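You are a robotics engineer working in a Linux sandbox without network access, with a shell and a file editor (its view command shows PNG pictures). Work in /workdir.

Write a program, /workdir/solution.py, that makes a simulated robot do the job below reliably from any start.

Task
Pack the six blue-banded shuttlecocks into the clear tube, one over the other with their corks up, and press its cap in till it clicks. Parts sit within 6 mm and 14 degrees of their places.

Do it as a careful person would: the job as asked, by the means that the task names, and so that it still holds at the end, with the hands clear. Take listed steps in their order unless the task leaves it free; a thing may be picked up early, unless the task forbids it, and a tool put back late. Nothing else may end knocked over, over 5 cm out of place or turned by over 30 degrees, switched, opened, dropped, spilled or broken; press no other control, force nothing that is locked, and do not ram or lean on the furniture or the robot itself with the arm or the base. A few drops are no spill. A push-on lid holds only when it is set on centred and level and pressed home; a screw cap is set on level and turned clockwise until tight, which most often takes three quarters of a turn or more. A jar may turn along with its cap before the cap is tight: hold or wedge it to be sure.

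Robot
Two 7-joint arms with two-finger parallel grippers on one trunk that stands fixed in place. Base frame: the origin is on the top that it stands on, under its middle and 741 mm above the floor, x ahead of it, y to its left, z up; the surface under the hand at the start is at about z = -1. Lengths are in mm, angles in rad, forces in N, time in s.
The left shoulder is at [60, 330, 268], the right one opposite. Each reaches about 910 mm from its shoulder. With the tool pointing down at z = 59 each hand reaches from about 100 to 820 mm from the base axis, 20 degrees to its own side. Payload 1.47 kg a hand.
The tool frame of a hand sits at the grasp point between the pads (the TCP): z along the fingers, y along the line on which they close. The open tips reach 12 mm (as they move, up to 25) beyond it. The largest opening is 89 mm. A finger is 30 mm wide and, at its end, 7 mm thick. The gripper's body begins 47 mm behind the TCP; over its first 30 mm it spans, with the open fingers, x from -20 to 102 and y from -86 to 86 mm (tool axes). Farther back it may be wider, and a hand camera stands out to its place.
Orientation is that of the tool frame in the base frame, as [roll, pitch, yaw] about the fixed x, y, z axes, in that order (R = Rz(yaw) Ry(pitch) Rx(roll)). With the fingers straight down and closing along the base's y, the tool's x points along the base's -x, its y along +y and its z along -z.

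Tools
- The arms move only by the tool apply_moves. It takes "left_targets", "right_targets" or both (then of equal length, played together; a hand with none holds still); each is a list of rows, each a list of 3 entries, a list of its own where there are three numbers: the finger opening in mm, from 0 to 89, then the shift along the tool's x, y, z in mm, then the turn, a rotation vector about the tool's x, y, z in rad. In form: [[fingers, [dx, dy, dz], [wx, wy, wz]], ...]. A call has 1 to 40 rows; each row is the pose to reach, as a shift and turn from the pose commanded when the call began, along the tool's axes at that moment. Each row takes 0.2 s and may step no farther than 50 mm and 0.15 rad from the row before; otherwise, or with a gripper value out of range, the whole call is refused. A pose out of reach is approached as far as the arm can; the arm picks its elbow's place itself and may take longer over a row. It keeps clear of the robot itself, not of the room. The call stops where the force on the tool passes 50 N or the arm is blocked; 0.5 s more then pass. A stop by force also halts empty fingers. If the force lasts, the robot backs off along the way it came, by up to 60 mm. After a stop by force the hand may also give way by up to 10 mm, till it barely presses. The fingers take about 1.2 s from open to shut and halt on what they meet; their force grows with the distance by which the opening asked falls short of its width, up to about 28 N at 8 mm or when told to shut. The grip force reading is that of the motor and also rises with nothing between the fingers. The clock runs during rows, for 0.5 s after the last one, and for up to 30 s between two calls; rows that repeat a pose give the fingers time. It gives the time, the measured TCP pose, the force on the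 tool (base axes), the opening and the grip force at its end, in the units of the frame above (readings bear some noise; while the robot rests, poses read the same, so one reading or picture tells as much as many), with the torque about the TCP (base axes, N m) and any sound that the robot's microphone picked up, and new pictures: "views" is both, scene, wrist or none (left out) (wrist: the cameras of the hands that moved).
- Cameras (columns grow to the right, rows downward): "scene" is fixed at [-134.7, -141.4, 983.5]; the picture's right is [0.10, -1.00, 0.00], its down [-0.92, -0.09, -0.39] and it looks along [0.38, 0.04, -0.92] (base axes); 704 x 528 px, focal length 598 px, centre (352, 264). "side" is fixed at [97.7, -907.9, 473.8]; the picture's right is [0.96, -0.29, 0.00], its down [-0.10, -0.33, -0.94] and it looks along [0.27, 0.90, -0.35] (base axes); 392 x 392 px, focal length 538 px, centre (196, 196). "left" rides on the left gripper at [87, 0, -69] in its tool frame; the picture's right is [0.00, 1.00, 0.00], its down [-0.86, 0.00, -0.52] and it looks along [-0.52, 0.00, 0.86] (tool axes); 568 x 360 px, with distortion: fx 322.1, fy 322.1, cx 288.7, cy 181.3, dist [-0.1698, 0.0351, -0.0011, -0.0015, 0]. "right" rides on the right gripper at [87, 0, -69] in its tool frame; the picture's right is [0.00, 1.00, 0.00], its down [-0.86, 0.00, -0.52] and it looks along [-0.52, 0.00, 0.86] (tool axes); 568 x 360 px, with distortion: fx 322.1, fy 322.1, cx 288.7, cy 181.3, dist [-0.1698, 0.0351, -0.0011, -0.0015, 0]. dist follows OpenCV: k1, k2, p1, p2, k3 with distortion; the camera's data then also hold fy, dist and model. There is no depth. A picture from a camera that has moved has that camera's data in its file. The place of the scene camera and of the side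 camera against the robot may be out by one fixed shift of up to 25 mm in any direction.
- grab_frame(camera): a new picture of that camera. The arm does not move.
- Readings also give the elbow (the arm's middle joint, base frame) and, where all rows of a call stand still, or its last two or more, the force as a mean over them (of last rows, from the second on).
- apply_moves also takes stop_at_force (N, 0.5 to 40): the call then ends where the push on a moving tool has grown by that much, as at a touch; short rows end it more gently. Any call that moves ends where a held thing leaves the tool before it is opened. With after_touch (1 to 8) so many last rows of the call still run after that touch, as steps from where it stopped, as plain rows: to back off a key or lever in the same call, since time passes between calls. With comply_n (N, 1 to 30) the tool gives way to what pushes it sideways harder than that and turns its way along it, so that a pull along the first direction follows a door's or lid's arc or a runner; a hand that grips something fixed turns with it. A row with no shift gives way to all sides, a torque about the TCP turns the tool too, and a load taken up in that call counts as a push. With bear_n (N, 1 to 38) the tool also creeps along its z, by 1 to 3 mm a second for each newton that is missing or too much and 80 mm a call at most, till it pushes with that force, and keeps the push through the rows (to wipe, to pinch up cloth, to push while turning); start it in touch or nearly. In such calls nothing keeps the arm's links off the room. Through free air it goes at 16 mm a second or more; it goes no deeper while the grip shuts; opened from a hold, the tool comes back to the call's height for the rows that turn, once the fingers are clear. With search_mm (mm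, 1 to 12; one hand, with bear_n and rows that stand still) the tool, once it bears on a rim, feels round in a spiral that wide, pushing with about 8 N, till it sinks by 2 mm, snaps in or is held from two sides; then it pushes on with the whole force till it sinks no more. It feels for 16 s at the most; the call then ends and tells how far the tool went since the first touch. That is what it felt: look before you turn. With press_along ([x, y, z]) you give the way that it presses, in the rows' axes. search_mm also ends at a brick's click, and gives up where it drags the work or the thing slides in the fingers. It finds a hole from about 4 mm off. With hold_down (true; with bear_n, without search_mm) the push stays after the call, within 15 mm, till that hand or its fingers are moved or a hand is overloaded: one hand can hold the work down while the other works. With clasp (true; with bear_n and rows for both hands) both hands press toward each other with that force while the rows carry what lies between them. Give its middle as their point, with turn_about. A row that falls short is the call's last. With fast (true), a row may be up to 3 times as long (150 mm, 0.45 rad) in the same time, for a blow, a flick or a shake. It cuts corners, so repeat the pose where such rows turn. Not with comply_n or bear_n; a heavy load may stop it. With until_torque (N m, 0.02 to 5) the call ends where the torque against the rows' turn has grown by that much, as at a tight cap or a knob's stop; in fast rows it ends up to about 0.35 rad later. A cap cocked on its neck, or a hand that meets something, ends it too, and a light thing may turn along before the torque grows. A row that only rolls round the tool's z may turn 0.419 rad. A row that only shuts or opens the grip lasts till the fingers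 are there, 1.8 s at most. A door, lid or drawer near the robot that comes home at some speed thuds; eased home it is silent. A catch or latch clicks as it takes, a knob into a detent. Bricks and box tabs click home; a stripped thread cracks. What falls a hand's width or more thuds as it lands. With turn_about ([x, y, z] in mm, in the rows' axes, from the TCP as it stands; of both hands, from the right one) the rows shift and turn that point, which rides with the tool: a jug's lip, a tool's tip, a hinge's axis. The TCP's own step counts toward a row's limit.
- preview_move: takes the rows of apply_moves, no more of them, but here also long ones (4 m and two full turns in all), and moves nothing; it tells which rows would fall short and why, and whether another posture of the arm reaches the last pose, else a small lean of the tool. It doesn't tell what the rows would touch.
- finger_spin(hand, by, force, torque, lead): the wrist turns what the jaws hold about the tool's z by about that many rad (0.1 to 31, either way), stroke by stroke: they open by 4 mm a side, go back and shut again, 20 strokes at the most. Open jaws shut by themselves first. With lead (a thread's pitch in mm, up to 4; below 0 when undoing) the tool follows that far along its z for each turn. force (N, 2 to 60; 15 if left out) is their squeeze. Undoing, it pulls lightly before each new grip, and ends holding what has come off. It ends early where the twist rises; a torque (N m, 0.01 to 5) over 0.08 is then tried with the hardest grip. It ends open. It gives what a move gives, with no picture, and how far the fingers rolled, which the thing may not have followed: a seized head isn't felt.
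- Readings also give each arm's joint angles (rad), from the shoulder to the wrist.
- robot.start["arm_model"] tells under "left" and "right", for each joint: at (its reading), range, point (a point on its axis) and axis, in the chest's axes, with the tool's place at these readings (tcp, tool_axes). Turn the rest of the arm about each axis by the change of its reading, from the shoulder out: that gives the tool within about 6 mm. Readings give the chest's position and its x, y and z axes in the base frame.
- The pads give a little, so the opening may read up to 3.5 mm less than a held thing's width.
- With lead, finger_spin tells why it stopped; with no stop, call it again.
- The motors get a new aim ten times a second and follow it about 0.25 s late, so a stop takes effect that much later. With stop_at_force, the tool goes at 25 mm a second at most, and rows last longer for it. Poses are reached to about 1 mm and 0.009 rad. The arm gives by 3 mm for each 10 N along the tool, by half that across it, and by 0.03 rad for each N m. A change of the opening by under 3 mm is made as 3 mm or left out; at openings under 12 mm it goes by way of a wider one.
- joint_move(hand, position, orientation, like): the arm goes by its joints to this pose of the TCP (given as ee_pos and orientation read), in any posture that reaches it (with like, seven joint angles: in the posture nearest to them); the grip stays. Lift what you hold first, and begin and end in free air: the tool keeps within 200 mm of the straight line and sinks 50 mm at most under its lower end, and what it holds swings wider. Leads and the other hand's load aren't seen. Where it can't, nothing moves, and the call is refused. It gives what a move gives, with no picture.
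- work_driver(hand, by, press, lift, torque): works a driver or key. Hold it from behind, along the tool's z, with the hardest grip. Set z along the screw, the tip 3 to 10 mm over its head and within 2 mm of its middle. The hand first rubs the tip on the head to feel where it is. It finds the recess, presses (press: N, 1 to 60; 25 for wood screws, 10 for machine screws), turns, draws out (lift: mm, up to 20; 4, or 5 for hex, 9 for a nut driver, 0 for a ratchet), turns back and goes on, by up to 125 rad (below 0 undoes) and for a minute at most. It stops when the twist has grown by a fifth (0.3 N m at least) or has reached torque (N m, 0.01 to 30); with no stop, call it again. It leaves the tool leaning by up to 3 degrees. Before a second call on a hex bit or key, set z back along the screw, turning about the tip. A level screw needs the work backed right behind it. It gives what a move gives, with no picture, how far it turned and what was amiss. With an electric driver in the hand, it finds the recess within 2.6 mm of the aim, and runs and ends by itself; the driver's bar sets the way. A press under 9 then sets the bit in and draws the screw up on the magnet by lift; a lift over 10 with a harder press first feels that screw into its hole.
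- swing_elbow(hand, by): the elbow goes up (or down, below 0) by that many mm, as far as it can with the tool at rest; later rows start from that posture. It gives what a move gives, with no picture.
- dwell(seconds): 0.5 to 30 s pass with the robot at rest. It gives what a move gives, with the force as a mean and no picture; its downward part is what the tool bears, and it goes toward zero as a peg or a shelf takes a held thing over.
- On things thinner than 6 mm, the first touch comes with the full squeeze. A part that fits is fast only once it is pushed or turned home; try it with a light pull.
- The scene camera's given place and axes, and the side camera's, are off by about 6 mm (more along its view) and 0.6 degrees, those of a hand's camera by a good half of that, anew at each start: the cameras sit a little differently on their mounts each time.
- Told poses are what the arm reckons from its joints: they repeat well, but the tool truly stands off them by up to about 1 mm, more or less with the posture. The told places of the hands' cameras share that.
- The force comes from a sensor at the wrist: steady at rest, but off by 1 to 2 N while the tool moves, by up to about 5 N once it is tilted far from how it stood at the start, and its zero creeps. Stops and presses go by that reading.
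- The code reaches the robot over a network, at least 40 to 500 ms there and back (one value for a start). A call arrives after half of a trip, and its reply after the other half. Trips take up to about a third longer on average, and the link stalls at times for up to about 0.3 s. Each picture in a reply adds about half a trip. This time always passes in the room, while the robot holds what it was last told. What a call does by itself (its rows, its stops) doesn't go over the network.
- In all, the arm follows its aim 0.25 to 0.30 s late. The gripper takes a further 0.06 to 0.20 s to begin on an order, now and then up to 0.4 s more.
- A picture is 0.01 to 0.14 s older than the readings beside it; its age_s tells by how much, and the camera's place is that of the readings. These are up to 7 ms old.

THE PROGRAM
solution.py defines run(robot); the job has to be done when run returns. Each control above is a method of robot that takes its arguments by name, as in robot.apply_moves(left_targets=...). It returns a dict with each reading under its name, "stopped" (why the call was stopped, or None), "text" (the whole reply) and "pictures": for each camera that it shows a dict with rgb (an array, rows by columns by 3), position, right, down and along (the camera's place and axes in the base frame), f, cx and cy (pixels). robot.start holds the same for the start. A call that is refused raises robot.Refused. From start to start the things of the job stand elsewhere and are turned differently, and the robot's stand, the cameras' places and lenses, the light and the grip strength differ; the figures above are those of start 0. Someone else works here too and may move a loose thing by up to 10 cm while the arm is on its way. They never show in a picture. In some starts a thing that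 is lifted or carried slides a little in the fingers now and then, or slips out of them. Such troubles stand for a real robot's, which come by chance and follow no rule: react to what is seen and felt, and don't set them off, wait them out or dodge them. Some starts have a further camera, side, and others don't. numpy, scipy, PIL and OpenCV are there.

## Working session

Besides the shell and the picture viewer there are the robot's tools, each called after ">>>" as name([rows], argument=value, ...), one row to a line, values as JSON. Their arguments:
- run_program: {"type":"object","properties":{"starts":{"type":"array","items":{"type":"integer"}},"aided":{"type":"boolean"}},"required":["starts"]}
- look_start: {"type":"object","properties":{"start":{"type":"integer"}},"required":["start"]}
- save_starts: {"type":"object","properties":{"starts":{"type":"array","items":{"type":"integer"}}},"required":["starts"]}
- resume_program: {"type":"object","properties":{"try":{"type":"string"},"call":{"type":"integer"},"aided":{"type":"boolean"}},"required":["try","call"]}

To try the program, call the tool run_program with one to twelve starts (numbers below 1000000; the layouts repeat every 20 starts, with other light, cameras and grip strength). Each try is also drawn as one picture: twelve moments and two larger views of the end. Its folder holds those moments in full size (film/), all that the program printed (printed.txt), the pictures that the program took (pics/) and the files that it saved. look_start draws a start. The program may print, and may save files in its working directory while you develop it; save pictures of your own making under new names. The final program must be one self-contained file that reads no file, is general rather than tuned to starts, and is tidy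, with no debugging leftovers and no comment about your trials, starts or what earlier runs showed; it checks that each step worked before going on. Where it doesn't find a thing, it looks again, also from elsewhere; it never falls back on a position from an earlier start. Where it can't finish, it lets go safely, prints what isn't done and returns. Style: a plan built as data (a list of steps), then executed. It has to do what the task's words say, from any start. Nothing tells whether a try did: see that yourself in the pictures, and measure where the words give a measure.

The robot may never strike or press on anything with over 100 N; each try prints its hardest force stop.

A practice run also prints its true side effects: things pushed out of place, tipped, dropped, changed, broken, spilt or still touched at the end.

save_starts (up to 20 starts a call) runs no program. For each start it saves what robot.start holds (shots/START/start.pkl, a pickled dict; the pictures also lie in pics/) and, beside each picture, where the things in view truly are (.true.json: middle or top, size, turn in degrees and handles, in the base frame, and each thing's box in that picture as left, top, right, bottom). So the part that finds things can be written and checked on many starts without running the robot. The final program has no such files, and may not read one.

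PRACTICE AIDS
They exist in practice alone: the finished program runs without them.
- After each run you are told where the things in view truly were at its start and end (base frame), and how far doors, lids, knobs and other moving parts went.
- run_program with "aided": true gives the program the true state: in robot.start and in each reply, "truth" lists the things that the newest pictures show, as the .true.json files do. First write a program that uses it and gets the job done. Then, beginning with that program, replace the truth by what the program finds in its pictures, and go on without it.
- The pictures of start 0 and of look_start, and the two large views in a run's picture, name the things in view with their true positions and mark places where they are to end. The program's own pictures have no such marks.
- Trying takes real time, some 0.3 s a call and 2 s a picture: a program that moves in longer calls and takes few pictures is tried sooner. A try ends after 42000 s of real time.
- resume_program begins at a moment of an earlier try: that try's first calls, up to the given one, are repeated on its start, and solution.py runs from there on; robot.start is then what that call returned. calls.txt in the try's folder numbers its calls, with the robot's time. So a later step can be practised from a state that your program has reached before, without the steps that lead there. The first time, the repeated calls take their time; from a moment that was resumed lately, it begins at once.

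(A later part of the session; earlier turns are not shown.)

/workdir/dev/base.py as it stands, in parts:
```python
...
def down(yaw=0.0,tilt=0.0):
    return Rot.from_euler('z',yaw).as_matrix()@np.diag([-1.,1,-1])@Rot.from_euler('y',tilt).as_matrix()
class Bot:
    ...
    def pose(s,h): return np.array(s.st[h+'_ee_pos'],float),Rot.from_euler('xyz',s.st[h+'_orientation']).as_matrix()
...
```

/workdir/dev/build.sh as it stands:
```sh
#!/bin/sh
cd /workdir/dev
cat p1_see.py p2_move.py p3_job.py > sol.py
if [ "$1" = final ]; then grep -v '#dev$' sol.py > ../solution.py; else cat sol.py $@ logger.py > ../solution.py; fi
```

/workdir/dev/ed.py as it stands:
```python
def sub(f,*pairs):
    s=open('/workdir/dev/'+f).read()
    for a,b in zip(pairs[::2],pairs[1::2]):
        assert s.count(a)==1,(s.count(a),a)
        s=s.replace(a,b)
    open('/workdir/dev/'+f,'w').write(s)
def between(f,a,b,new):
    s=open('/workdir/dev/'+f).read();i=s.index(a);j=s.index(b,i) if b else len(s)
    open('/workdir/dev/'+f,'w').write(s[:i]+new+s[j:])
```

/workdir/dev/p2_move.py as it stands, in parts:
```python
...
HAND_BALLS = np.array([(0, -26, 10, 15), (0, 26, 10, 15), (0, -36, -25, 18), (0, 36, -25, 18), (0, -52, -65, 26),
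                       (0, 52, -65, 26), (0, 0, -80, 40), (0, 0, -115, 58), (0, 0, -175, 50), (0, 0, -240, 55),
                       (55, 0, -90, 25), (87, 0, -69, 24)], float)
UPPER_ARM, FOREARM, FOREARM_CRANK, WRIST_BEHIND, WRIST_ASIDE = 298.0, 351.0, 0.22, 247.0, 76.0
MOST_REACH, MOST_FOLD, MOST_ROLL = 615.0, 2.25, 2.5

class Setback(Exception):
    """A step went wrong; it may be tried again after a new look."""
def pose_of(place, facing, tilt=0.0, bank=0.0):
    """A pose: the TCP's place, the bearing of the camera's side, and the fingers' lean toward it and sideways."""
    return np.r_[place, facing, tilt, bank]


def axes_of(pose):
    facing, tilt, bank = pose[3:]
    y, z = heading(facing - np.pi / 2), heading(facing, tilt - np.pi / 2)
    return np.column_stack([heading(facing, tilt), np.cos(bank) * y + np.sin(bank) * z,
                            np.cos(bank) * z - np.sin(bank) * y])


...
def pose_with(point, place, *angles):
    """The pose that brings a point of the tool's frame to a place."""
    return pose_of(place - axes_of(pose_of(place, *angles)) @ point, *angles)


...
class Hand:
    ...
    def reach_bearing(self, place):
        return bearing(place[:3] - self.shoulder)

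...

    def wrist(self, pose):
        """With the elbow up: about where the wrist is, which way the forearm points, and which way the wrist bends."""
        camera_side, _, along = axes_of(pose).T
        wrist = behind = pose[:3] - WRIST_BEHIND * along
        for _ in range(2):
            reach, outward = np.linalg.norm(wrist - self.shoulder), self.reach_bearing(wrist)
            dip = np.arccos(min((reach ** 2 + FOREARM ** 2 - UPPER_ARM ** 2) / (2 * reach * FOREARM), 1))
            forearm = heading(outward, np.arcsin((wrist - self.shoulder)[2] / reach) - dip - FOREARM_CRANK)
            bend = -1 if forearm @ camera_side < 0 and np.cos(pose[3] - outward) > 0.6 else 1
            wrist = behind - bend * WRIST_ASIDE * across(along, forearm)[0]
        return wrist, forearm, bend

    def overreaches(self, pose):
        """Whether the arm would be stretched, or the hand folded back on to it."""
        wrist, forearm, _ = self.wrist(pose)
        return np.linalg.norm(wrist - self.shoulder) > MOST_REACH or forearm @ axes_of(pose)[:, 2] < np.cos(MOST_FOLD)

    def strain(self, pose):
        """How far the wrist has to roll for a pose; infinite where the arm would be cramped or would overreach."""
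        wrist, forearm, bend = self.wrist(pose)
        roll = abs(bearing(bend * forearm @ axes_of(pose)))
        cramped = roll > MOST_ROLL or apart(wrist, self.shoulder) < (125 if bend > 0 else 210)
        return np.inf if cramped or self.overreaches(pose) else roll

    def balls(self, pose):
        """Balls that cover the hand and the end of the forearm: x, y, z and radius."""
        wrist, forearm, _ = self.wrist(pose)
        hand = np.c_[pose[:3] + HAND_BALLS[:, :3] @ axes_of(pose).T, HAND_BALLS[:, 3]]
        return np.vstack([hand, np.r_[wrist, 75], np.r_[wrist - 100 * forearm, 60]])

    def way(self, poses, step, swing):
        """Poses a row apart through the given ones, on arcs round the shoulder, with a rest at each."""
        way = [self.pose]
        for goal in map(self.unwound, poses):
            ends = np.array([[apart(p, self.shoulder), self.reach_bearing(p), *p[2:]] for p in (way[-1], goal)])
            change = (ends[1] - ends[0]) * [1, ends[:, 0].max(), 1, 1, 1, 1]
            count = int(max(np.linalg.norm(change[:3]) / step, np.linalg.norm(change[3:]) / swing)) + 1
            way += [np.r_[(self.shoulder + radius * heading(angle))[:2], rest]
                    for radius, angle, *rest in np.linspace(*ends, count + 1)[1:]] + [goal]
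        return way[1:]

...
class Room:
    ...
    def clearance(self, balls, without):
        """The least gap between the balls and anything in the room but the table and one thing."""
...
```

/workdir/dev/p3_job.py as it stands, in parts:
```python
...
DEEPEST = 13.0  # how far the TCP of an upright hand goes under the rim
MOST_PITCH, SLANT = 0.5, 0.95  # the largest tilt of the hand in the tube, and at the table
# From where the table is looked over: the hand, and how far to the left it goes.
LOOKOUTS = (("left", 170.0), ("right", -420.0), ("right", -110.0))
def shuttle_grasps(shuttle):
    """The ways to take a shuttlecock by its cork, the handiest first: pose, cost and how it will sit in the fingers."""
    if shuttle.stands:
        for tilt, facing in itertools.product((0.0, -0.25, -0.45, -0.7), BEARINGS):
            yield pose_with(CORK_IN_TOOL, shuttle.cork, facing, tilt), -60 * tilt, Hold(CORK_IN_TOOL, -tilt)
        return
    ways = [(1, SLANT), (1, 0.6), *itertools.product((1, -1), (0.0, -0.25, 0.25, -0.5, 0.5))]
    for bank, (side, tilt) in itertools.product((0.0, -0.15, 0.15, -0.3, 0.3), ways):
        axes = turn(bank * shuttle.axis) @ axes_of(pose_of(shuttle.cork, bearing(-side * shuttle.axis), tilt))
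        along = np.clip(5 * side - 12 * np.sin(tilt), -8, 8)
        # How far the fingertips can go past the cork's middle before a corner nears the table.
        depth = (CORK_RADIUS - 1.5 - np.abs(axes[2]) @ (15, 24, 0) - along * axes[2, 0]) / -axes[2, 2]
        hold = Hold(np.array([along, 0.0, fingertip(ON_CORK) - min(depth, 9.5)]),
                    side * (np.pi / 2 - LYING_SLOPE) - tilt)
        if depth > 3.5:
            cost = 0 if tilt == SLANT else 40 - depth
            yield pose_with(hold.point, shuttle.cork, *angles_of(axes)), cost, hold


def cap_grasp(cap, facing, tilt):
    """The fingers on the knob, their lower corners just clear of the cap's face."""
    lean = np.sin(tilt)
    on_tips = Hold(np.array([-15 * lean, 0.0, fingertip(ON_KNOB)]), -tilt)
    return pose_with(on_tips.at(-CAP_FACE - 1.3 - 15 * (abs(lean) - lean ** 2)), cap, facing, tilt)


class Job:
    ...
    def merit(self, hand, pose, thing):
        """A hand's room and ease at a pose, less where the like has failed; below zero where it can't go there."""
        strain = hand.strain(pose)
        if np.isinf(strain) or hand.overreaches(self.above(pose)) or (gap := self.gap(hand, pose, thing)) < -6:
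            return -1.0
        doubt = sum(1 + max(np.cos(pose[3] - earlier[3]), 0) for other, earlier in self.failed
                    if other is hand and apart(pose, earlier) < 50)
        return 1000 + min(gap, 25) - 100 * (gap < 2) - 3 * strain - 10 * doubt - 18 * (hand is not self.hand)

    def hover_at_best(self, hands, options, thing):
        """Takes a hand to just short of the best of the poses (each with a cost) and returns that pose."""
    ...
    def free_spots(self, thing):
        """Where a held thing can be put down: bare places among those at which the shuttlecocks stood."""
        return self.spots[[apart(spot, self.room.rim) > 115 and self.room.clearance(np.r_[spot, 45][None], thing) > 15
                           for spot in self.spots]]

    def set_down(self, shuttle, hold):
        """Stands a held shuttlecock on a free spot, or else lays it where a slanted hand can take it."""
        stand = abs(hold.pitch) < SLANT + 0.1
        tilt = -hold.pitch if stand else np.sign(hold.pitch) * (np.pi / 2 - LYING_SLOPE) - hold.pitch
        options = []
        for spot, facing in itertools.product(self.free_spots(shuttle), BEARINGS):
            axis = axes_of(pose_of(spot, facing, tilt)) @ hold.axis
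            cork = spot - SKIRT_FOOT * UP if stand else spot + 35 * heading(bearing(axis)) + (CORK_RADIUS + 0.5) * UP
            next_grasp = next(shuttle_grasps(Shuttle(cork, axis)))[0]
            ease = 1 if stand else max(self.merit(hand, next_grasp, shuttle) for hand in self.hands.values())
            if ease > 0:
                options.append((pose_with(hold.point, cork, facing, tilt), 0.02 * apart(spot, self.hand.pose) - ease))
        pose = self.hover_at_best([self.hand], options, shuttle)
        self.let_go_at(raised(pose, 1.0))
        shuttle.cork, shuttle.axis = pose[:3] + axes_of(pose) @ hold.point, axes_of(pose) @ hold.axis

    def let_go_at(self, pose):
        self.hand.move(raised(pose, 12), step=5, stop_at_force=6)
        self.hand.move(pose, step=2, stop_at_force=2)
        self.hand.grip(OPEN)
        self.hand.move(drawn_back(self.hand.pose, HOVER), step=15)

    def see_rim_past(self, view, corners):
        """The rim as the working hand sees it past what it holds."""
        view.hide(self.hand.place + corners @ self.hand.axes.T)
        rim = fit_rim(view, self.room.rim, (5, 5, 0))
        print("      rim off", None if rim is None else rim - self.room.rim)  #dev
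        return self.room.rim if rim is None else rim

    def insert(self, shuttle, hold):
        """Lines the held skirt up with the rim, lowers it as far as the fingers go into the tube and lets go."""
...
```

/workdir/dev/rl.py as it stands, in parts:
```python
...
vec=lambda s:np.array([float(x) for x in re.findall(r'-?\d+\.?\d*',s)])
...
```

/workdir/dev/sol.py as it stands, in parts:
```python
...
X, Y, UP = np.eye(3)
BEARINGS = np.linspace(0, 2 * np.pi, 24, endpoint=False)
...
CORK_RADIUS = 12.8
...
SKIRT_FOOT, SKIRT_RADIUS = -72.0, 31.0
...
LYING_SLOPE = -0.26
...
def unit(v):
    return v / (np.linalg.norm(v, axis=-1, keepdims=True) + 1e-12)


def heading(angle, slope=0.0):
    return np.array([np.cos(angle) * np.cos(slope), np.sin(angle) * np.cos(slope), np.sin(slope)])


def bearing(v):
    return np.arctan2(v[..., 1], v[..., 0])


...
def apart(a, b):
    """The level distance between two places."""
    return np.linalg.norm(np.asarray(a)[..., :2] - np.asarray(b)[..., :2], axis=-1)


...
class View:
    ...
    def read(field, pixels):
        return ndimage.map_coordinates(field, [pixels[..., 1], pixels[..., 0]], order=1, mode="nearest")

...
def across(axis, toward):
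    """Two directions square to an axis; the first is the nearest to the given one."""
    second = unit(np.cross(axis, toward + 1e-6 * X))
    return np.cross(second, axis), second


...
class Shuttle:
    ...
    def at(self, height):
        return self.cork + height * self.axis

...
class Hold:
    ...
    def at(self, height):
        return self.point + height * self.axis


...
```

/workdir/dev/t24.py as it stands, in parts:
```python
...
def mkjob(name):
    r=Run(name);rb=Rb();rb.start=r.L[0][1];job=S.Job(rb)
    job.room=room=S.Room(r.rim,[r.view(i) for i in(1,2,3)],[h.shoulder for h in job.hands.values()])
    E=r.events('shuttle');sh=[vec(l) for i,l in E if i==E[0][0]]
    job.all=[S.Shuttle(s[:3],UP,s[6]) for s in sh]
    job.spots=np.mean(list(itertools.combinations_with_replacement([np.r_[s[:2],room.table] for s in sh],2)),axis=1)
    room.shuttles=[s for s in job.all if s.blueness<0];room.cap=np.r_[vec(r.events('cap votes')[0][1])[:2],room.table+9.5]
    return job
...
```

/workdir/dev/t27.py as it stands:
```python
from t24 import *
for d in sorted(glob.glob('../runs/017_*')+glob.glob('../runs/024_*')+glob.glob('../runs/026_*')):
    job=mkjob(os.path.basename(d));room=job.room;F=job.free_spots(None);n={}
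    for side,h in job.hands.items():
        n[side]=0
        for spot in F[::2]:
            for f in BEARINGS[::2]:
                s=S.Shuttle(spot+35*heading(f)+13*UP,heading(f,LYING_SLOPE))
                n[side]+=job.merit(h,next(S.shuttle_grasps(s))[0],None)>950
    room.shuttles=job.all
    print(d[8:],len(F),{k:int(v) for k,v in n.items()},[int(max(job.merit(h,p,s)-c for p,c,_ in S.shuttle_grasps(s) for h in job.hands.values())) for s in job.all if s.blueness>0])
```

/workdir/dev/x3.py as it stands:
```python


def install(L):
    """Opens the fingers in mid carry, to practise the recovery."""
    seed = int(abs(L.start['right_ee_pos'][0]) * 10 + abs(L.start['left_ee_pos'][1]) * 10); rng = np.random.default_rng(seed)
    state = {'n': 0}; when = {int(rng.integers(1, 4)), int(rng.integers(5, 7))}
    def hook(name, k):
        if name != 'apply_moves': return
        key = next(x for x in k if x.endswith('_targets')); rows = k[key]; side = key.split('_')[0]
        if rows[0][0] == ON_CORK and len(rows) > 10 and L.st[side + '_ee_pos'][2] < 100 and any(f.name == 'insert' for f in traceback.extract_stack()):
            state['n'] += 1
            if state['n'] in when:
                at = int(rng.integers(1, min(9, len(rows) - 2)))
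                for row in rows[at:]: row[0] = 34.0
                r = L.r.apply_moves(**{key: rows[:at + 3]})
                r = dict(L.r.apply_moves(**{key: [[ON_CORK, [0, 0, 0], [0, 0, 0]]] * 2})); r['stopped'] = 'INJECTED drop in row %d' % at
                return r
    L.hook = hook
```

View /workdir/tmp/a.png

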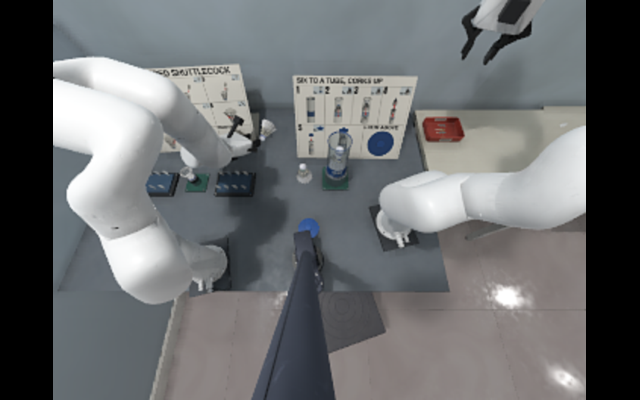

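```bash
cd /workdir/dev && cat ed.py && cp p2_move.py p2_move.bak27 && cp p3_job.py p3_job.bak27 && python - <<'P'
s=open('p2_move.py').read()
a=s.index('    def wrist(self, pose):');b=s.index('    def way(self')
s=s[:a]+'''    def wrist(self, pose):
        """With the elbow up: about where the wrist is, and which way the forearm points."""
        along = axes_of(pose)[:, 2]
        wrist = behind = pose[:3] - WRIST_BEHIND * along
        for _ in range(2):
            reach, outward = np.linalg.norm(wrist - self.shoulder), self.reach_bearing(wrist)
            dip = np.arccos(min((reach ** 2 + FOREARM ** 2 - UPPER_ARM ** 2) / (2 * reach * FOREARM), 1))
            forearm = heading(outward, np.arcsin((wrist - self.shoulder)[2] / reach) - dip - FOREARM_CRANK)
            wrist = behind - WRIST_ASIDE * across(along, forearm)[0]
        return wrist, forearm

    def overreaches(self, pose):
        """Whether the arm would be stretched, or the hand folded back on to it."""
        wrist, forearm = self.wrist(pose)
        return np.linalg.norm(wrist - self.shoulder) > MOST_REACH or forearm @ axes_of(pose)[:, 2] < np.cos(MOST_FOLD)

    def strain(self, pose):
        """How far the wrist has to roll for a pose; infinite where the arm would be cramped, flip or overreach."""
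        wrist, forearm = self.wrist(pose)
        axes = axes_of(pose)
        roll = abs(bearing(forearm @ axes))
        hinge = np.cross(forearm, axes[:, 2])
        flips = np.linalg.norm(hinge) < 0.3 or unit(hinge) @ heading(self.reach_bearing(wrist) + np.pi / 2) < -0.3
        cramped = roll > MOST_ROLL or apart(wrist, self.shoulder) < 125
        return np.inf if cramped or flips or self.overreaches(pose) else roll

    def balls(self, pose):
        """Balls that cover the hand and the forearm: x, y, z and radius."""
        wrist, forearm = self.wrist(pose)
        hand = np.c_[pose[:3] + HAND_BALLS[:, :3] @ axes_of(pose).T, HAND_BALLS[:, 3]]
        return np.vstack([hand, np.r_[wrist, 75], *[np.r_[wrist - back * forearm, 65] for back in (70, 140, 210, 280)]])

'''+s[b:]
s=s.replace("615.0, 2.25, 2.5","615.0, 2.25, 2.7")
open('p2_move.py','w').write(s)
P
./build.sh && cat > t28.py <<'P'
from t24 import *
rows=[]
for d in sorted(glob.glob('../runs/02[3-7]_*')):
    try: job=mkjob(os.path.basename(d))
    except Exception as e: continue
    for l in open(d+'/full.txt'):
        m=re.search(r'# \d+ \S+ \S+ ([lr]) \[(.*?)\] f(\S+) t(\S+) F .* q \[(.*?)\](.*)',l)
        if not m: continue
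        h=job.hands[{'l':'left','r':'right'}[m[1]]];p=S.pose_of(vec(m[2]),float(m[3]),float(m[4]));q=vec(m[5])
        if ('hover_at' in l and abs(p[4])>.55 and p[2]<200) or 'leant' in l:
            w,f=h.wrist(p);A=S.axes_of(p);hi=np.cross(f,A[:,2])
            job.room.shuttles=[];job.room.cap=None
            print(d[8:],m[1],p[:5].round(1).tolist(),q.tolist(),'twist %.1f bend %.1f roll %.1f'%(np.arccos(unit(hi)@heading(h.reach_bearing(w)+np.pi/2)),np.arccos(f@A[:,2]),bearing(f@A)),'ok' if np.isfinite(h.strain(p)) else 'NO','gap',round(job.room.clearance(h.balls(p)[-5:],None)),'LEANT'*('leant' in l))
P
python t28.py; python t27.py
```

```text
def sub(f,*pairs):
    s=open('/workdir/dev/'+f).read()
    for a,b in zip(pairs[::2],pairs[1::2]):
        assert s.count(a)==1,(s.count(a),a)
        s=s.replace(a,b)
    open('/workdir/dev/'+f,'w').write(s)
def between(f,a,b,new):
    s=open('/workdir/dev/'+f).read();i=s.index(a);j=s.index(b,i) if b else len(s)
    open('/workdir/dev/'+f,'w').write(s[:i]+new+s[j:])
023_start13 r [160.9, -215.5, 81.2, 0.8, -0.6] [0.2, -0.3, 0.7, 2.8, 0.2, 1.2, -0.2] twist 0.0 bend 1.2 roll -0.0 ok gap 60 
023_start13 r [408.5, -424.5, 81.1, -0.3, -0.6] [-0.3, 0.3, 0.0, 2.1, -0.0, 1.3, 0.0] twist 0.0 bend 1.3 roll 0.0 ok gap 179 
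024_start17 r [88.6, -157.2, 73.6, 1.3, -0.6] [0.2, -0.5, 1.2, 2.7, 0.4, 1.3, -0.3] twist 0.0 bend 1.2 roll -0.0 ok gap 43 
024_start17 r [196.4, -11.1, 73.2, 1.8, -0.6] [0.5, 0.4, 0.9, 2.2, -0.6, 1.3, -0.1] twist 0.3 bend 1.2 roll 0.3 ok gap 54 
024_start19 r [139.3, -177.0, 77.4, 1.0, -0.6] [-0.2, -0.6, 1.3, 2.7, 0.5, 1.3, -0.5] twist 0.0 bend 1.2 roll -0.0 ok gap 81 
024_start19 r [234.0, -12.4, 76.9, 1.0, -0.6] [-1.1, -0.7, 2.0, 2.0, 0.5, 1.5, -0.4] twist 0.0 bend 1.3 roll -0.0 ok gap 129 
024_start28 r [74.5, -148.3, 75.1, 1.0, -0.6] [0.1, -0.6, 1.3, 2.7, 0.6, 1.4, -0.3] twist 0.2 bend 1.2 roll -0.2 ok gap 57 
024_start28 r [73.1, -151.0, 75.7, 1.0, -0.6] [0.1, -0.5, 1.2, 2.7, 0.6, 1.3, -0.2] twist 0.2 bend 1.2 roll -0.2 ok gap 57 
024_start28 r [217.6, -40.1, 75.4, 1.0, -0.6] [0.2, 0.4, 0.9, 2.2, -0.3, 1.3, 0.3] twist 0.0 bend 1.3 roll -0.0 ok gap 129 
024_start33 r [157.5, -209.0, 71.8, 1.0, -0.8] [0.1, -0.1, 0.8, 2.7, 0.0, 1.3, -0.1] twist 0.1 bend 1.3 roll 0.0 ok gap 62 
024_start33 r [183.2, -5.7, 71.3, 1.3, -0.8] [0.4, 0.7, 0.9, 1.9, -0.4, 1.6, 0.3] twist 0.0 bend 1.5 roll 0.0 ok gap 82 
025_start22 l [248.5, 149.6, 49.6, -2.1, 1.0] [1.2, 0.2, -1.0, 2.8, 1.1, 1.2, -2.9] twist 1.0 bend 1.1 roll -2.8 NO gap 93 
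025_start22 l [322.8, 138.0, 104.6, -0.3, -0.9] [0.2, 0.4, 0.3, 2.0, 0.1, 1.6, 0.2] twist 0.2 bend 1.6 roll 0.2 ok gap 160 
025_start25 r [283.2, 46.0, 49.1, 0.5, 0.9] [-0.6, -1.1, 2.0, 2.8, -0.0, -0.6, 1.4] twist 2.2 bend 0.7 roll -2.7 NO gap 79 
025_start25 l [284.8, 39.2, 49.1, 0.5, 1.0] [-0.6, -0.7, 2.0, 2.5, -0.3, 0.7, 2.2] twist 1.0 bend 1.1 roll 2.7 ok gap 39 
025_start25 l [359.5, 87.3, 103.4, -0.3, -0.9] [0.4, 0.6, 0.2, 1.7, 0.1, 1.7, 0.3] twist 0.2 bend 1.7 roll 0.2 ok gap 107 
025_start25 l [264.0, 31.3, 49.2, -2.1, 1.0] [0.9, 0.2, -0.4, 2.6, 1.4, 1.1, -2.7] twist 1.3 bend 1.0 roll -2.7 NO gap 130 
025_start25 l [224.7, -40.2, 103.4, -1.8, -0.9] [1.0, 0.6, 0.5, 1.7, -0.5, 1.8, -0.2] twist 0.4 bend 1.7 roll -0.3 ok gap 45 
026_start18 r [488.7, -288.9, 51.8, 1.8, 1.0] [0.2, 0.6, -0.6, 2.0, 1.0, 1.5, -2.8] twist 0.8 bend 1.3 roll 2.6 ok gap 158 
026_start18 r [516.8, -216.4, 105.9, 1.0, -0.9] [0.6, 0.8, -0.2, 1.4, -0.3, 1.7, -0.5] twist 0.4 bend 1.7 roll 0.5 ok gap 104 
026_start23 l [450.3, 304.2, 47.4, 0.5, 1.0] [-1.3, -1.3, 1.8, 2.9, -0.5, -0.5, 2.0] twist 2.1 bend 0.8 roll 2.8 NO gap 96 
026_start23 l [479.4, 240.0, 341.1, -0.3, -0.9] [0.3, 0.7, -0.1, 0.8, -0.0, 2.5, -0.1] twist 0.0 bend 2.5 roll -0.0 NO gap 242 LEANT
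026_start23 l [451.8, 307.0, 47.1, 0.4, 1.0] [-0.1, 0.1, 0.4, 2.8, -2.2, 0.8, 2.8] twist 2.2 bend 0.7 roll 2.8 NO gap 93 LEANT
026_start23 l [452.8, 302.7, 47.9, 0.5, 1.0] [-0.1, 0.1, 0.4, 2.7, -2.1, 0.8, 2.8] twist 2.0 bend 0.8 roll 2.8 NO gap 98 
026_start23 l [350.4, 254.5, 103.8, -0.0, -0.9] [0.4, 0.4, -0.3, 2.1, 0.2, 1.6, 0.0] twist 0.1 bend 1.6 roll 0.1 ok gap 182 
026_start24 r [209.4, 44.4, 53.9, 1.8, 1.0] [-0.3, 0.8, 0.8, 2.8, -1.0, -0.5, -0.6] twist 1.9 bend 0.8 roll 2.7 NO gap 47 
026_start24 r [237.4, -39.1, 107.6, 1.8, -0.9] [-0.9, -0.6, 2.1, 2.1, -0.0, 1.4, -0.7] twist 0.4 bend 1.5 roll 0.3 ok gap 63 
027_start18 l [235.2, -89.9, 52.3, -1.0, 1.0] [0.7, 0.7, 0.6, 2.7, 0.3, -1.2, -0.3] twist 2.9 bend 0.6 roll 3.0 NO gap 82 
027_start18 l [227.2, -57.2, 107.2, 2.4, -0.9] [1.1, -0.1, 0.2, 2.7, -2.3, 0.4, -0.5] twist 2.2 bend 0.4 roll -0.6 NO gap 80 
027_start18 r [236.8, 36.4, 51.4, 1.8, 1.0] [1.5, 0.2, -0.7, 2.7, 1.9, 0.9, -2.7] twist 1.9 bend 0.8 roll 2.7 NO gap 52 
027_start18 r [193.5, 67.3, 107.4, -1.8, -0.9] [-0.0, -0.6, 1.4, 2.8, 2.5, 0.5, 1.1] twist 3.0 bend 0.3 roll -0.1 NO gap 69 
027_start21 r [470.8, 47.7, 50.4, 2.6, 1.0] [0.7, 1.0, -0.4, 1.2, 1.0, 1.8, -2.6] twist 0.7 bend 1.6 roll 2.5 ok gap 51 
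027_start21 r [280.2, 65.5, 103.7, -2.1, -0.9] [-1.1, -0.4, 2.1, 2.8, -0.4, -0.9, -2.6] twist 3.1 bend 0.3 roll 0.0 NO gap 52 LEANT
027_start21 r [279.5, 66.0, 97.1, -2.1, -0.9] [-1.1, -0.5, 2.1, 2.8, -0.4, -0.9, -2.6] twist 3.1 bend 0.3 roll 0.1 NO gap 48 LEANT
027_start21 r [281.6, 67.2, 267.1, -2.1, -0.9] [1.3, -0.4, -0.4, 2.7, -1.2, 0.0, -2.2] twist 2.7 bend 0.1 roll -0.6 NO gap 82 LEANT
027_start21 r [471.5, 48.8, 61.3, 2.6, 1.0] [0.4, 1.0, 0.1, 1.3, 0.7, 1.6, -2.4] twist 0.7 bend 1.6 roll 2.5 ok gap 57 LEANT
027_start21 r [471.3, 48.5, 338.7, 2.6, 1.0] [0.3, 0.7, 0.2, 0.9, 0.7, 2.0, -2.0] twist 0.8 bend 2.0 roll 2.1 NO gap 198 LEANT
027_start21 r [470.4, 47.7, 66.8, 2.6, 1.0] [0.3, 0.9, 0.2, 1.3, 0.6, 1.5, -2.3] twist 0.7 bend 1.6 roll 2.5 ok gap 58 LEANT
027_start21 r [470.4, 48.1, 338.1, 2.6, 1.0] [0.2, 0.7, 0.4, 0.9, 0.6, 2.0, -2.0] twist 0.8 bend 2.0 roll 2.1 NO gap 196 LEANT
027_start26 l [507.3, 129.1, 46.8, -0.8, 1.0] [1.1, 0.4, -0.8, 2.5, 2.4, 0.8, -2.6] twist 2.4 bend 0.6 roll -2.8 NO gap 157 
027_start26 l [507.3, 127.4, 46.7, -0.8, 1.0] [2.2, -1.4, -1.9, 2.6, 0.4, -0.8, -1.7] twist 2.4 bend 0.6 roll -2.8 NO gap 156 
027_start31 r [221.3, 50.1, 48.8, 1.6, 1.0] [1.0, 0.1, 0.0, 2.7, 2.4, 0.7, -2.9] twist 2.4 bend 0.7 roll 2.8 NO gap 82 
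027_start31 r [258.3, 93.6, 103.3, -1.8, -0.9] [0.8, 0.1, 0.3, 2.5, 2.7, 0.3, 0.3] twist 2.6 bend 0.3 roll -0.4 NO gap 91 
017_start10 8 {'left': 0, 'right': 0} [1006, 1011, 1024, 1024, 1024, 1006]
017_start11 12 {'left': 0, 'right': 0} [1006, 1005, 1024, 1007, 1024, 1023]
017_start12 10 {'left': 0, 'right': 1} [1021, 1002, 1024, 1024, 1009, 1015]
017_start13 14 {'left': 1, 'right': 1} [1005, 1006, 1003, 1024, 1024, 1024]
017_start6 9 {'left': 0, 'right': 1} [989, 991, 1023, 1024, 1009, 1024]
017_start8 11 {'left': 2, 'right': 3} [990, 1006, 1024, 1024, 1024, 980]
017_start9 10 {'left': 1, 'right': 1} [1020, 1009, 1023, 1023, 1024, 1024]
024_start14 9 {'left': 0, 'right': 1} [1024, 1024, 1006, 989, 1023, 1024]
024_start15 11 {'left': 1, 'right': 1} [1006, 1022, 1024, 1024, 1010, 1020]
024_start16 7 {'left': 0, 'right': 1} [1006, 1007, 1024, 1009, 1023, 1024]
024_start17 10 {'left': 1, 'right': 0} [993, 1004, 1020, 1024, 1009, 1024]
024_start18 13 {'left': 1, 'right': 3} [1005, 1006, 1024, 1009, 1024, 1024]
024_start19 10 {'left': 1, 'right': 1} [995, 1006, 1024, 997, 1024, 1024]
024_start28 10 {'left': 0, 'right': 0} [1006, 990, 1024, 982, 1024, 1024]
024_start33 15 {'left': 1, 'right': 2} [1005, 1006, 1024, 1024, 1003, 1024]
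026_start18 13 {'left': 1, 'right': 3} [1005, 1006, 1024, 1009, 1024, 1024]
026_start21 10 {'left': 0, 'right': 1} [990, 1006, 1020, 1024, 1022, 1024]
026_start23 12 {'left': 1, 'right': 3} [1006, 1009, 993, 1024, 1024, 1024]
026_start24 12 {'left': 0, 'right': 0} [1006, 989, 1024, 1010, 1024, 1024]
026_start26 9 {'left': 0, 'right': 2} [989, 991, 1023, 1008, 1024, 1024]
026_start27 7 {'left': 0, 'right': 2} [1022, 1021, 999, 1008, 1011, 1024]
```

```bash
cd /workdir/runs && grep -h "out of reach, appr" 02*/full.txt | sed 's/.*q \[/[/' | cut -c1-420 | head -20; grep -h "^   # 16[0-2] prev" 027_start29/full.txt | cut -c1-400; grep "shuttle \[" 027_start29/full.txt | tail -5
```

```text
[ 1.   0.8  0.3  0.5 -0.2  1.8 -0.2] ['right hand out of reach, approached as far as the arm can: row 10 (row 10: the arm is stretched; short by 5.0 mm and 0.017 rad)']
[ 0.9  0.9  0.5  0.4 -0.4  1.9  0.9] ['right hand out of reach, approached as far as the arm can: row 10 (row 10: the arm is stretched; short by 4.0 mm and 0.0 rad)']
[ 1.1  1.2  0.3 -0.1 -0.3  2.  -0.3] ['right hand out of reach, approached as far as the arm can: row 13 (row 13: joint 4 at its end (1 is at the shoulder); short by 23.0 mm and 0.0 rad)']
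[ 1.   0.9  0.3  0.3 -0.2  1.9 -0.2] ['right hand out of reach, approached as far as the arm can: row 2 (row 2: the arm is stretched; short by 10.0 mm and 0.0 rad)']
[ 1.   0.9  0.3  0.4 -0.2  1.9 -0.2] ['right hand out of reach, approached as far as the arm can: row 1 (row 1: the arm is stretched; short by 7.0 mm and 0.0 rad)']
[ 1.   0.9  0.3  0.3 -0.2  1.9 -0.2] ['right hand out of reach, approached as far as the arm can: row 1 (row 1: the arm is stretched; short by 6.0 mm and 0.0 rad)']
[0.7 0.3 0.7 1.9 0.1 1.1 1.1] ['right hand out of reach, approached as far as the arm can: row 3 (row 3: the arm would meet the other arm; short by 15.0 mm and 0.0 rad)']
[0.7 0.3 0.7 1.9 0.1 1.1 1.1] ['right hand out of reach, approached as far as the arm can: row 1 (row 1: the arm would meet the other arm; short by 33.0 mm and 0.0 rad)']
[0.7 0.3 0.7 1.9 0.1 1.1 1.1] ['right hand out of reach, approached as far as the arm can: row 1 (row 1: the arm would meet the other arm; short by 33.0 mm and 0.0 rad)']
[-0.6 -1.1  2.   2.8 -0.  -0.6  1.4] ["right hand out of reach, approached as far as the arm can: row 1 (row 1: the arm would meet the robot's body; short by 10.0 mm and 0.017 rad)"]
[ 3.1 -0.9 -1.7  1.   2.2 -1.7 -2.9] ['left hand out of reach, approached as far as the arm can: row 9 (row 9: joint 1, 6 at its end (1 is at the shoulder); short by 1.0 mm and 0.087 rad)', 'head pan, tilt: [-0.22, 1.169]']
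[ 1.8 -0.1 -2.2  1.4  3.1 -1.7 -3. ] ['left hand out of reach, approached as far as the arm can: row 13 (row 13: joint 5, 6, 7 at its end (1 is at the shoulder); short by 14.0 mm and 0.035 rad)', 'head pan, tilt: [-0.22, 1.169]']
[ 0.1 -0.5 -0.5  3.1  0.1  0.9  0.6] ["right hand out of reach, approached as far as the arm can: row 4 (row 4: the arm would meet the robot's body; short by 4.0 mm and 0.0 rad)"]
[ 0.2 -0.5 -0.5  3.1  0.1  0.8  0.6] ["right hand out of reach, approached as far as the arm can: row 4 (row 4: the arm would meet the robot's body; short by 4.0 mm and 0.0 rad)"]
[ 0.2 -0.5 -0.6  3.1  0.   0.8  0.6] ["right hand out of reach, approached as far as the arm can: row 4 (row 4: the arm would meet the robot's body; short by 5.0 mm and 0.0 rad)"]
   # 160 preview left hand would fall short: row 16, 17, 18, 19 (row 16: the arm would meet the robot's body; short by 7.0 mm and 0.0 rad; no clear posture reaches the last pose from here; it does with the tool turned by [-0.192, 0.157, -0.07] rad about the base axes)
   # 161 preview left hand would fall short: row 10, 11, 12, 13, 14, 15, 16, 17, 18, 19 (row 10: joint 7 at its end (1 is at the shoulder); short by 8.0 mm and 0.401 rad; no clear posture reaches the last pose from here; it does with the tool turned by [-0.192, 0.157, -0.07] rad about the base axes)
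   # 162 preview left hand would fall short: row 10, 11, 12, 13, 14, 15, 16, 17, 18, 19 (row 10: the arm would meet the robot's body; short by 8.0 mm and 0.471 rad; no clear posture reaches the last pose from here; it does with the tool turned by [-0.367, 0.279, -0.244] rad about the base axes)
      shuttle [ 264.  -314.    63.9] [0. 0. 1.] -0.21 1.3
      shuttle [338.   58.   63.9] [0. 0. 1.] -0.22 1.25
      shuttle [ 180.  -288.     4.7] [ 0.7 -0.7 -0.3] 0.59 0.81
      shuttle [370.  -54.   63.9] [0. 0. 1.] 0.12 0.44
   # 253 pic 68 pack_next/pick_shuttle ['right']
```

```bash
cd /workdir/dev && python - <<'P'
from ed import *
sub('p3_job.py',
'''MOST_PITCH, SLANT = 0.5, 0.95  # the largest tilt of the hand in the tube, and at the table
''','''MOST_PITCH = 0.5  # the largest tilt of the hand in the tube
# Standing a lying shuttlecock up: the hand's tilt as it takes and as it lets go, and the lean that rights itself.
TAKING_TILT, STANDING_TILT, SAFE_LEAN = 0.6, 1.0, 0.26
''',
'''    ways = [(1, SLANT), (1, 0.6), *itertools.product''','''    ways = [(1, TAKING_TILT), (1, 0.85), *itertools.product''',
'''cost = 0 if tilt == SLANT else 40 - depth''','''cost = 40 * (tilt < TAKING_TILT) - depth''')
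between('p3_job.py','    def set_down(self','    def let_go_at','''    def set_down(self, shuttle, hold):
        """Stands a held shuttlecock on a free spot; one that is held too far across for that is laid down."""
        tilt = -np.clip(hold.pitch, -STANDING_TILT, STANDING_TILT)
        lean = abs(hold.pitch + tilt)
        if lean > SAFE_LEAN:
            return self.lay_down(shuttle, hold)
        feet = self.free_spots(shuttle) + SKIRT_RADIUS * np.sin(lean) * UP
        options = [(pose_with(hold.at(SKIRT_FOOT), foot, facing, tilt), 0.02 * apart(foot, self.hand.pose))
                   for foot, facing in itertools.product(feet, BEARINGS)]
        pose = self.hover_at_best([self.hand], options, shuttle)
        self.let_go_at(pose)
        foot = pose[:3] + axes_of(pose) @ hold.at(SKIRT_FOOT)
        shuttle.cork, shuttle.axis = np.r_[foot[:2], self.room.table - SKIRT_FOOT], UP

    def lay_down(self, shuttle, hold):
        """Lays a held shuttlecock where a tilted hand has room to take it."""
        tilt = np.sign(hold.pitch) * (np.pi / 2 - LYING_SLOPE) - hold.pitch
        options = []
        for spot, facing in itertools.product(self.free_spots(shuttle), BEARINGS):
            axis = axes_of(pose_of(spot, facing, tilt)) @ hold.axis
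            cork = spot + 35 * heading(bearing(axis)) + (CORK_RADIUS + 1.5) * UP
            next_grasp = next(shuttle_grasps(Shuttle(cork, axis)))[0]
            ease = max(self.merit(hand, next_grasp, shuttle) for hand in self.hands.values())
            if ease > 0:
                options.append((pose_with(hold.point, cork, facing, tilt), 0.02 * apart(spot, self.hand.pose) - ease))
        pose = self.hover_at_best([self.hand], options, shuttle)
        self.let_go_at(pose)
        shuttle.cork, shuttle.axis = pose[:3] + axes_of(pose) @ hold.point, axes_of(pose) @ hold.axis

''')
sub('p3_job.py','''                return pose
        raise Setback("no hand''','''                return pose
            self.failed.append((hand, pose))
        raise Setback("no hand''')
P
./build.sh x3.py && python t27.py | cut -c1-50
```

```text
017_start10 8 {'left': 6, 'right': 8} [1006, 1011,
017_start11 12 {'left': 12, 'right': 9} [1006, 100
017_start12 10 {'left': 4, 'right': 4} [1021, 1002
017_start13 14 {'left': 15, 'right': 12} [1005, 10
017_start6 9 {'left': 8, 'right': 6} [989, 991, 10
017_start8 11 {'left': 7, 'right': 7} [990, 1006, 
017_start9 10 {'left': 6, 'right': 6} [1020, 1009,
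024_start14 9 {'left': 9, 'right': 8} [1024, 1024,
024_start15 11 {'left': 7, 'right': 6} [1006, 1022
024_start16 7 {'left': 5, 'right': 4} [1006, 1007,
024_start17 10 {'left': 3, 'right': 1} [993, 1004,
024_start18 13 {'left': 12, 'right': 16} [1005, 10
024_start19 10 {'left': 6, 'right': 8} [995, 1006,
024_start28 10 {'left': 3, 'right': 3} [1006, 990,
024_start33 15 {'left': 20, 'right': 9} [1005, 100
026_start18 13 {'left': 12, 'right': 16} [1005, 10
026_start21 10 {'left': 5, 'right': 7} [990, 1006,
026_start23 12 {'left': 7, 'right': 9} [1006, 1009
026_start24 12 {'left': 8, 'right': 14} [1006, 989
026_start26 9 {'left': 9, 'right': 7} [989, 991, 1
026_start27 7 {'left': 8, 'right': 7} [1022, 1021,
```

```bash
cd /workdir/dev && python - <<'P'
from ed import *
sub('p3_job.py','''        return 1000 + min(gap, 25) - 100 * (gap < 2) - 3 * strain - 10 * doubt - 18 * (hand is not self.hand)''',
'''        return 1000 + min(gap, 25) - 100 * (gap < 2) - 3 * strain - 10 * min(doubt, 50) - 18 * (hand is not self.hand)''')
P
./build.sh x3.py
```

```text
(no output)
```

>>> run_program(starts=[21,22,23,24,25,27,30,31], aided=true)

```text
start 21: the program ran to its end; ended at 574 s after 255 calls; force stops 0; side effects: none; picture: runs/028_start21/film.png
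truly, at the start (base frame, mm): 
truly, at the end (base frame, mm): blue-banded shuttlecock middle [310.0, -138.0, 74.0], turned -154.0 degrees; blue-banded shuttlecock middle [310.0, -138.0, 149.0], turned -68.0 degrees; blue-banded shuttlecock middle [311.0, -138.0, 124.0], turned 14.0 degrees; blue-banded shuttlecock middle [311.0, -138.0, 99.0], turned 63.0 degrees; blue-banded shuttlecock middle [311.0, -137.0, 49.0], turned 169.0 degrees; blue-banded shuttlecock middle [311.0, -138.0, 174.0], turned 22.0 degrees; blue tube cap middle [310.0, -138.0, 236.0], turned 117.0 degrees; bare shuttlecock head middle [416.0, 402.0, 48.0], turned -103.0 degrees; spoilt feather middle [394.0, -625.0, 11.0], turned -103.0 degrees; spoilt feather middle [417.0, -635.0, 11.0], turned -100.0 degrees; waste tray middle [422.0, -647.0, 23.0], turned -103.0 degrees; flight feather middle [352.0, 306.0, 32.0], turned -13.0 degrees; spoilt feather middle [432.0, -643.0, 11.0], turned -103.0 degrees; green-banded shuttlecock middle [176.0, -338.0, 38.0], turned 132.0 degrees; spoilt feather middle [454.0, -652.0, 11.0], turned -100.0 degrees; flight feather middle [412.0, 293.0, 32.0], turned -13.0 degrees
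pack shuttlecock 1: INJECTED drop in row 2
pack shuttlecock 5: INJECTED drop in row 4
Done: the shuttlecocks are packed and the cap has clicked home.

start 22: the program ran to its end; ended at 561 s after 248 calls; force stops 0; side effects: none; picture: runs/028_start22/film.png
truly, at the start (base frame, mm): 
truly, at the end (base frame, mm): blue-banded shuttlecock middle [348.0, -111.0, 73.0], turned 178.0 degrees; blue-banded shuttlecock middle [316.0, -25.0, 17.0], turned -148.0 degrees; blue-banded shuttlecock middle [347.0, -112.0, 148.0], turned 28.0 degrees; blue-banded shuttlecock middle [347.0, -112.0, 98.0], turned 148.0 degrees; blue-banded shuttlecock middle [347.0, -112.0, 48.0], turned 177.0 degrees; blue-banded shuttlecock middle [348.0, -112.0, 123.0], turned -58.0 degrees; blue tube cap middle [238.0, -120.0, 7.0], turned -127.0 degrees; leaflet middle [513.0, 456.0, 126.0], turned -85.0 degrees; bare shuttlecock head middle [275.0, 433.0, 47.0], turned -85.0 degrees; green-banded shuttlecock middle [283.0, -344.0, 36.0], turned 150.0 degrees; flight feather middle [306.0, 329.0, 31.0], turned 5.0 degrees; flight feather middle [245.0, 323.0, 31.0], turned 5.0 degrees; flight feather middle [308.0, 297.0, 31.0], turned 5.0 degrees
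pack shuttlecock 2: INJECTED drop in row 1
pack shuttlecock 5: INJECTED drop in row 6
pack shuttlecock 6: the hand met something on its way
pack shuttlecock 6: the hand met something on its way
pack shuttlecock 6: the hand met something on its way
pack shuttlecock 6: the hand met something on its way
pack shuttlecock 6: the hand met something on its way
Not done: pack shuttlecock 6; check the stack; straighten the stack; set the cap on the tube; press the cap in; take the hands awa

start 23: the program ran to its end; ended at 723 s after 271 calls; force stops 0; side effects: none; picture: runs/028_start23/film.png
truly, at the start (base frame, mm): 
truly, at the end (base frame, mm): blue-banded shuttlecock middle [342.0, 27.0, 72.0], turned -60.0 degrees; blue-banded shuttlecock middle [342.0, 28.0, 147.0], turned -113.0 degrees; blue-banded shuttlecock middle [342.0, 29.0, 122.0], turned 13.0 degrees; blue-banded shuttlecock middle [341.0, 28.0, 47.0], turned 89.0 degrees; blue-banded shuttlecock middle [411.0, 55.0, 12.0], turned -166.0 degrees; blue-banded shuttlecock middle [342.0, 28.0, 97.0], turned -96.0 degrees; blue tube cap middle [146.0, 117.0, 6.0], turned -171.0 degrees; leaflet middle [479.0, 603.0, 125.0], turned -82.0 degrees; flight feather middle [278.0, 467.0, 29.0], turned 8.0 degrees; bare shuttlecock head middle [243.0, 569.0, 46.0], turned -82.0 degrees; flight feather middle [282.0, 435.0, 29.0], turned 8.0 degrees; flight feather middle [288.0, 403.0, 29.0], turned 8.0 degrees; flight feather middle [218.0, 457.0, 29.0], turned 8.0 degrees; flight feather middle [223.0, 425.0, 29.0], turned 8.0 degrees; flight feather middle [291.0, 371.0, 29.0], turned 8.0 degrees; flight feather middle [228.0, 395.0, 29.0], turned 8.0 degrees
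pack shuttlecock 1: INJECTED drop in row 6
pack shuttlecock 5: INJECTED drop in row 8
pack shuttlecock 6: the hand met something on its way
pack shuttlecock 6: the hand met something on its way
pack shuttlecock 6: the hand met something on its way
pack shuttlecock 6: the hand met something on its way
pack shuttlecock 6: the hand met something on its way
Not done: pack shuttlecock 6; check the stack; straighten the stack; set the cap on the tube; press the cap in; take the hands awa

start 24: the program ran to its end; ended at 761 s after 334 calls; force stops 0; side effects: none; picture: runs/028_start24/film.png
truly, at the start (base frame, mm): 
truly, at the end (base frame, mm): blue-banded shuttlecock middle [375.0, -75.0, 176.0], turned -82.0 degrees; blue-banded shuttlecock middle [376.0, -75.0, 126.0], turned 20.0 degrees; blue-banded shuttlecock middle [376.0, -76.0, 151.0], turned 99.0 degrees; blue-banded shuttlecock middle [376.0, -75.0, 76.0], turned 145.0 degrees; blue-banded shuttlecock middle [376.0, -75.0, 51.0], turned -100.0 degrees; blue-banded shuttlecock middle [377.0, -75.0, 101.0], turned -84.0 degrees; blue tube cap middle [376.0, -75.0, 238.0], turned 139.0 degrees; leaflet middle [451.0, 511.0, 130.0], turned -76.0 degrees; bare shuttlecock head middle [220.0, 452.0, 50.0], turned -76.0 degrees; flight feather middle [266.0, 354.0, 34.0], turned 14.0 degrees; green-banded shuttlecock middle [349.0, -315.0, 40.0], turned 159.0 degrees; flight feather middle [273.0, 323.0, 34.0], turned 14.0 degrees; flight feather middle [207.0, 338.0, 34.0], turned 14.0 degrees; flight feather middle [282.0, 292.0, 34.0], turned 14.0 degrees; flight feather middle [215.0, 307.0, 34.0], turned 14.0 degrees
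pack shuttlecock 3: INJECTED drop in row 7
pack shuttlecock 4: INJECTED drop in row 2
pack shuttlecock 5: a shuttlecock is not where it was
pack shuttlecock 6: the hand met something on its way
pack shuttlecock 6: the hand met something on its way
Done: the shuttlecocks are packed and the cap has clicked home.

start 25: the program ran to its end; ended at 670 s after 316 calls; force stops 0; side effects: none; picture: runs/028_start25/film.png
truly, at the start (base frame, mm): 
truly, at the end (base frame, mm): blue-banded shuttlecock middle [435.0, 52.0, 13.0], turned -63.0 degrees; blue-banded shuttlecock middle [340.0, -150.0, 122.0], turned -91.0 degrees; blue-banded shuttlecock middle [340.0, -149.0, 97.0], turned -24.0 degrees; blue-banded shuttlecock middle [341.0, -149.0, 72.0], turned 19.0 degrees; blue-banded shuttlecock middle [341.0, -149.0, 47.0], turned -129.0 degrees; blue-banded shuttlecock middle [341.0, -149.0, 147.0], turned -114.0 degrees; blue tube cap middle [118.0, -84.0, 6.0], turned 22.0 degrees; bare shuttlecock head middle [368.0, 401.0, 46.0], turned -95.0 degrees; green-banded shuttlecock middle [236.0, -366.0, 35.0], turned 140.0 degrees; flight feather middle [318.0, 297.0, 30.0], turned -5.0 degrees; flight feather middle [379.0, 293.0, 30.0], turned -5.0 degrees
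pack shuttlecock 2: INJECTED drop in row 4
pack shuttlecock 4: INJECTED drop in row 1
pack shuttlecock 6: a shuttlecock is not where it was
pack shuttlecock 6: the hand met something on its way
pack shuttlecock 6: the hand met something on its way
pack shuttlecock 6: the hand met something on its way
pack shuttlecock 6: the hand met something on its way
Not done: pack shuttlecock 6; check the stack; straighten the stack; set the cap on the tube; press the cap in; take the hands awa

start 27: the program ran to its end; ended at 588 s after 270 calls; force stops 0; side effects: none; picture: runs/028_start27/film.png
truly, at the start (base frame, mm): 
truly, at the end (base frame, mm): blue-banded shuttlecock middle [270.0, -138.0, 71.0], turned -52.0 degrees; blue-banded shuttlecock middle [269.0, -139.0, 121.0], turned -73.0 degrees; blue-banded shuttlecock middle [270.0, -138.0, 96.0], turned 43.0 degrees; blue-banded shuttlecock middle [269.0, -139.0, 146.0], turned -91.0 degrees; blue-banded shuttlecock middle [271.0, -138.0, 46.0], turned -61.0 degrees; blue-banded shuttlecock middle [272.0, -374.0, 12.0], turned -156.0 degrees; blue tube cap middle [127.0, -115.0, 5.0], turned 77.0 degrees; leaflet middle [494.0, 419.0, 125.0], turned -88.0 degrees; bare shuttlecock head middle [247.0, 411.0, 45.0], turned -90.0 degrees; green-banded shuttlecock middle [186.0, -364.0, 34.0], turned 145.0 degrees; spoilt feather middle [466.0, -592.0, 8.0], turned -90.0 degrees; flight feather middle [268.0, 305.0, 29.0], turned 0.0 degrees; waste tray middle [499.0, -607.0, 19.0], turned -90.0 degrees
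pack shuttlecock 2: INJECTED drop in row 1
pack shuttlecock 5: INJECTED drop in row 1
pack shuttlecock 6: the hand met something on its way
pack shuttlecock 6: the hand met something on its way
pack shuttlecock 6: the hand met something on its way
pack shuttlecock 6: the hand met something on its way
pack shuttlecock 6: the hand met something on its way
Not done: pack shuttlecock 6; check the stack; straighten the stack; set the cap on the tube; press the cap in; take the hands awa

start 30: the program ran to its end; ended at 526 s after 250 calls; force stops 0; side effects: none; picture: runs/028_start30/film.png
truly, at the start (base frame, mm): 
truly, at the end (base frame, mm): blue-banded shuttlecock middle [369.0, -48.0, 153.0], turned -136.0 degrees; blue-banded shuttlecock middle [370.0, -48.0, 103.0], turned -84.0 degrees; blue-banded shuttlecock middle [368.0, -48.0, 128.0], turned 38.0 degrees; blue-banded shuttlecock middle [369.0, -47.0, 78.0], turned 105.0 degrees; blue-banded shuttlecock middle [368.0, -47.0, 53.0], turned -101.0 degrees; blue-banded shuttlecock middle [368.0, -47.0, 178.0], turned 146.0 degrees; blue tube cap middle [369.0, -47.0, 239.0], turned 116.0 degrees; bare shuttlecock head middle [289.0, 497.0, 52.0], turned -84.0 degrees; leaflet middle [527.0, 523.0, 131.0], turned -84.0 degrees; flight feather middle [321.0, 394.0, 36.0], turned 6.0 degrees; flight feather middle [261.0, 386.0, 36.0], turned 6.0 degrees; flight feather middle [324.0, 362.0, 36.0], turned 6.0 degrees; flight feather middle [264.0, 354.0, 36.0], turned 6.0 degrees; flight feather middle [328.0, 330.0, 36.0], turned 6.0 degrees; flight feather middle [269.0, 324.0, 36.0], turned 6.0 degrees; flight feather middle [331.0, 298.0, 36.0], turned 6.0 degrees
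pack shuttlecock 1: INJECTED drop in row 2
pack shuttlecock 4: INJECTED drop in row 5
Done: the shuttlecocks are packed and the cap has clicked home.

start 31: the program ran to its end; ended at 597 s after 295 calls; force stops 0; side effects: none; picture: runs/028_start31/film.png
truly, at the start (base frame, mm): 
truly, at the end (base frame, mm): blue-banded shuttlecock middle [371.0, -20.0, 72.0], turned -108.0 degrees; blue-banded shuttlecock middle [372.0, -20.0, 147.0], turned -43.0 degrees; blue-banded shuttlecock middle [371.0, -20.0, 122.0], turned 17.0 degrees; blue-banded shuttlecock middle [372.0, -20.0, 97.0], turned 113.0 degrees; blue-banded shuttlecock middle [370.0, -20.0, 47.0], turned -75.0 degrees; blue-banded shuttlecock middle [370.0, -21.0, 172.0], turned -169.0 degrees; blue tube cap middle [371.0, -21.0, 233.0], turned 161.0 degrees; bare shuttlecock head middle [293.0, 524.0, 46.0], turned -84.0 degrees; leaflet middle [531.0, 549.0, 125.0], turned -84.0 degrees; flight feather middle [325.0, 420.0, 29.0], turned 6.0 degrees; flight feather middle [264.0, 413.0, 29.0], turned 6.0 degrees; flight feather middle [327.0, 388.0, 29.0], turned 6.0 degrees; flight feather middle [268.0, 381.0, 29.0], turned 6.0 degrees; flight feather middle [332.0, 357.0, 29.0], turned 6.0 degrees; flight feather middle [272.0, 350.0, 29.0], turned 6.0 degrees; flight feather middle [334.0, 325.0, 29.0], turned 6.0 degrees
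pack shuttlecock 1: INJECTED drop in row 1
pack shuttlecock 4: INJECTED drop in row 6
pack shuttlecock 6: a pose is out of reach
Done: the shuttlecocks are packed and the cap has clicked home.
```

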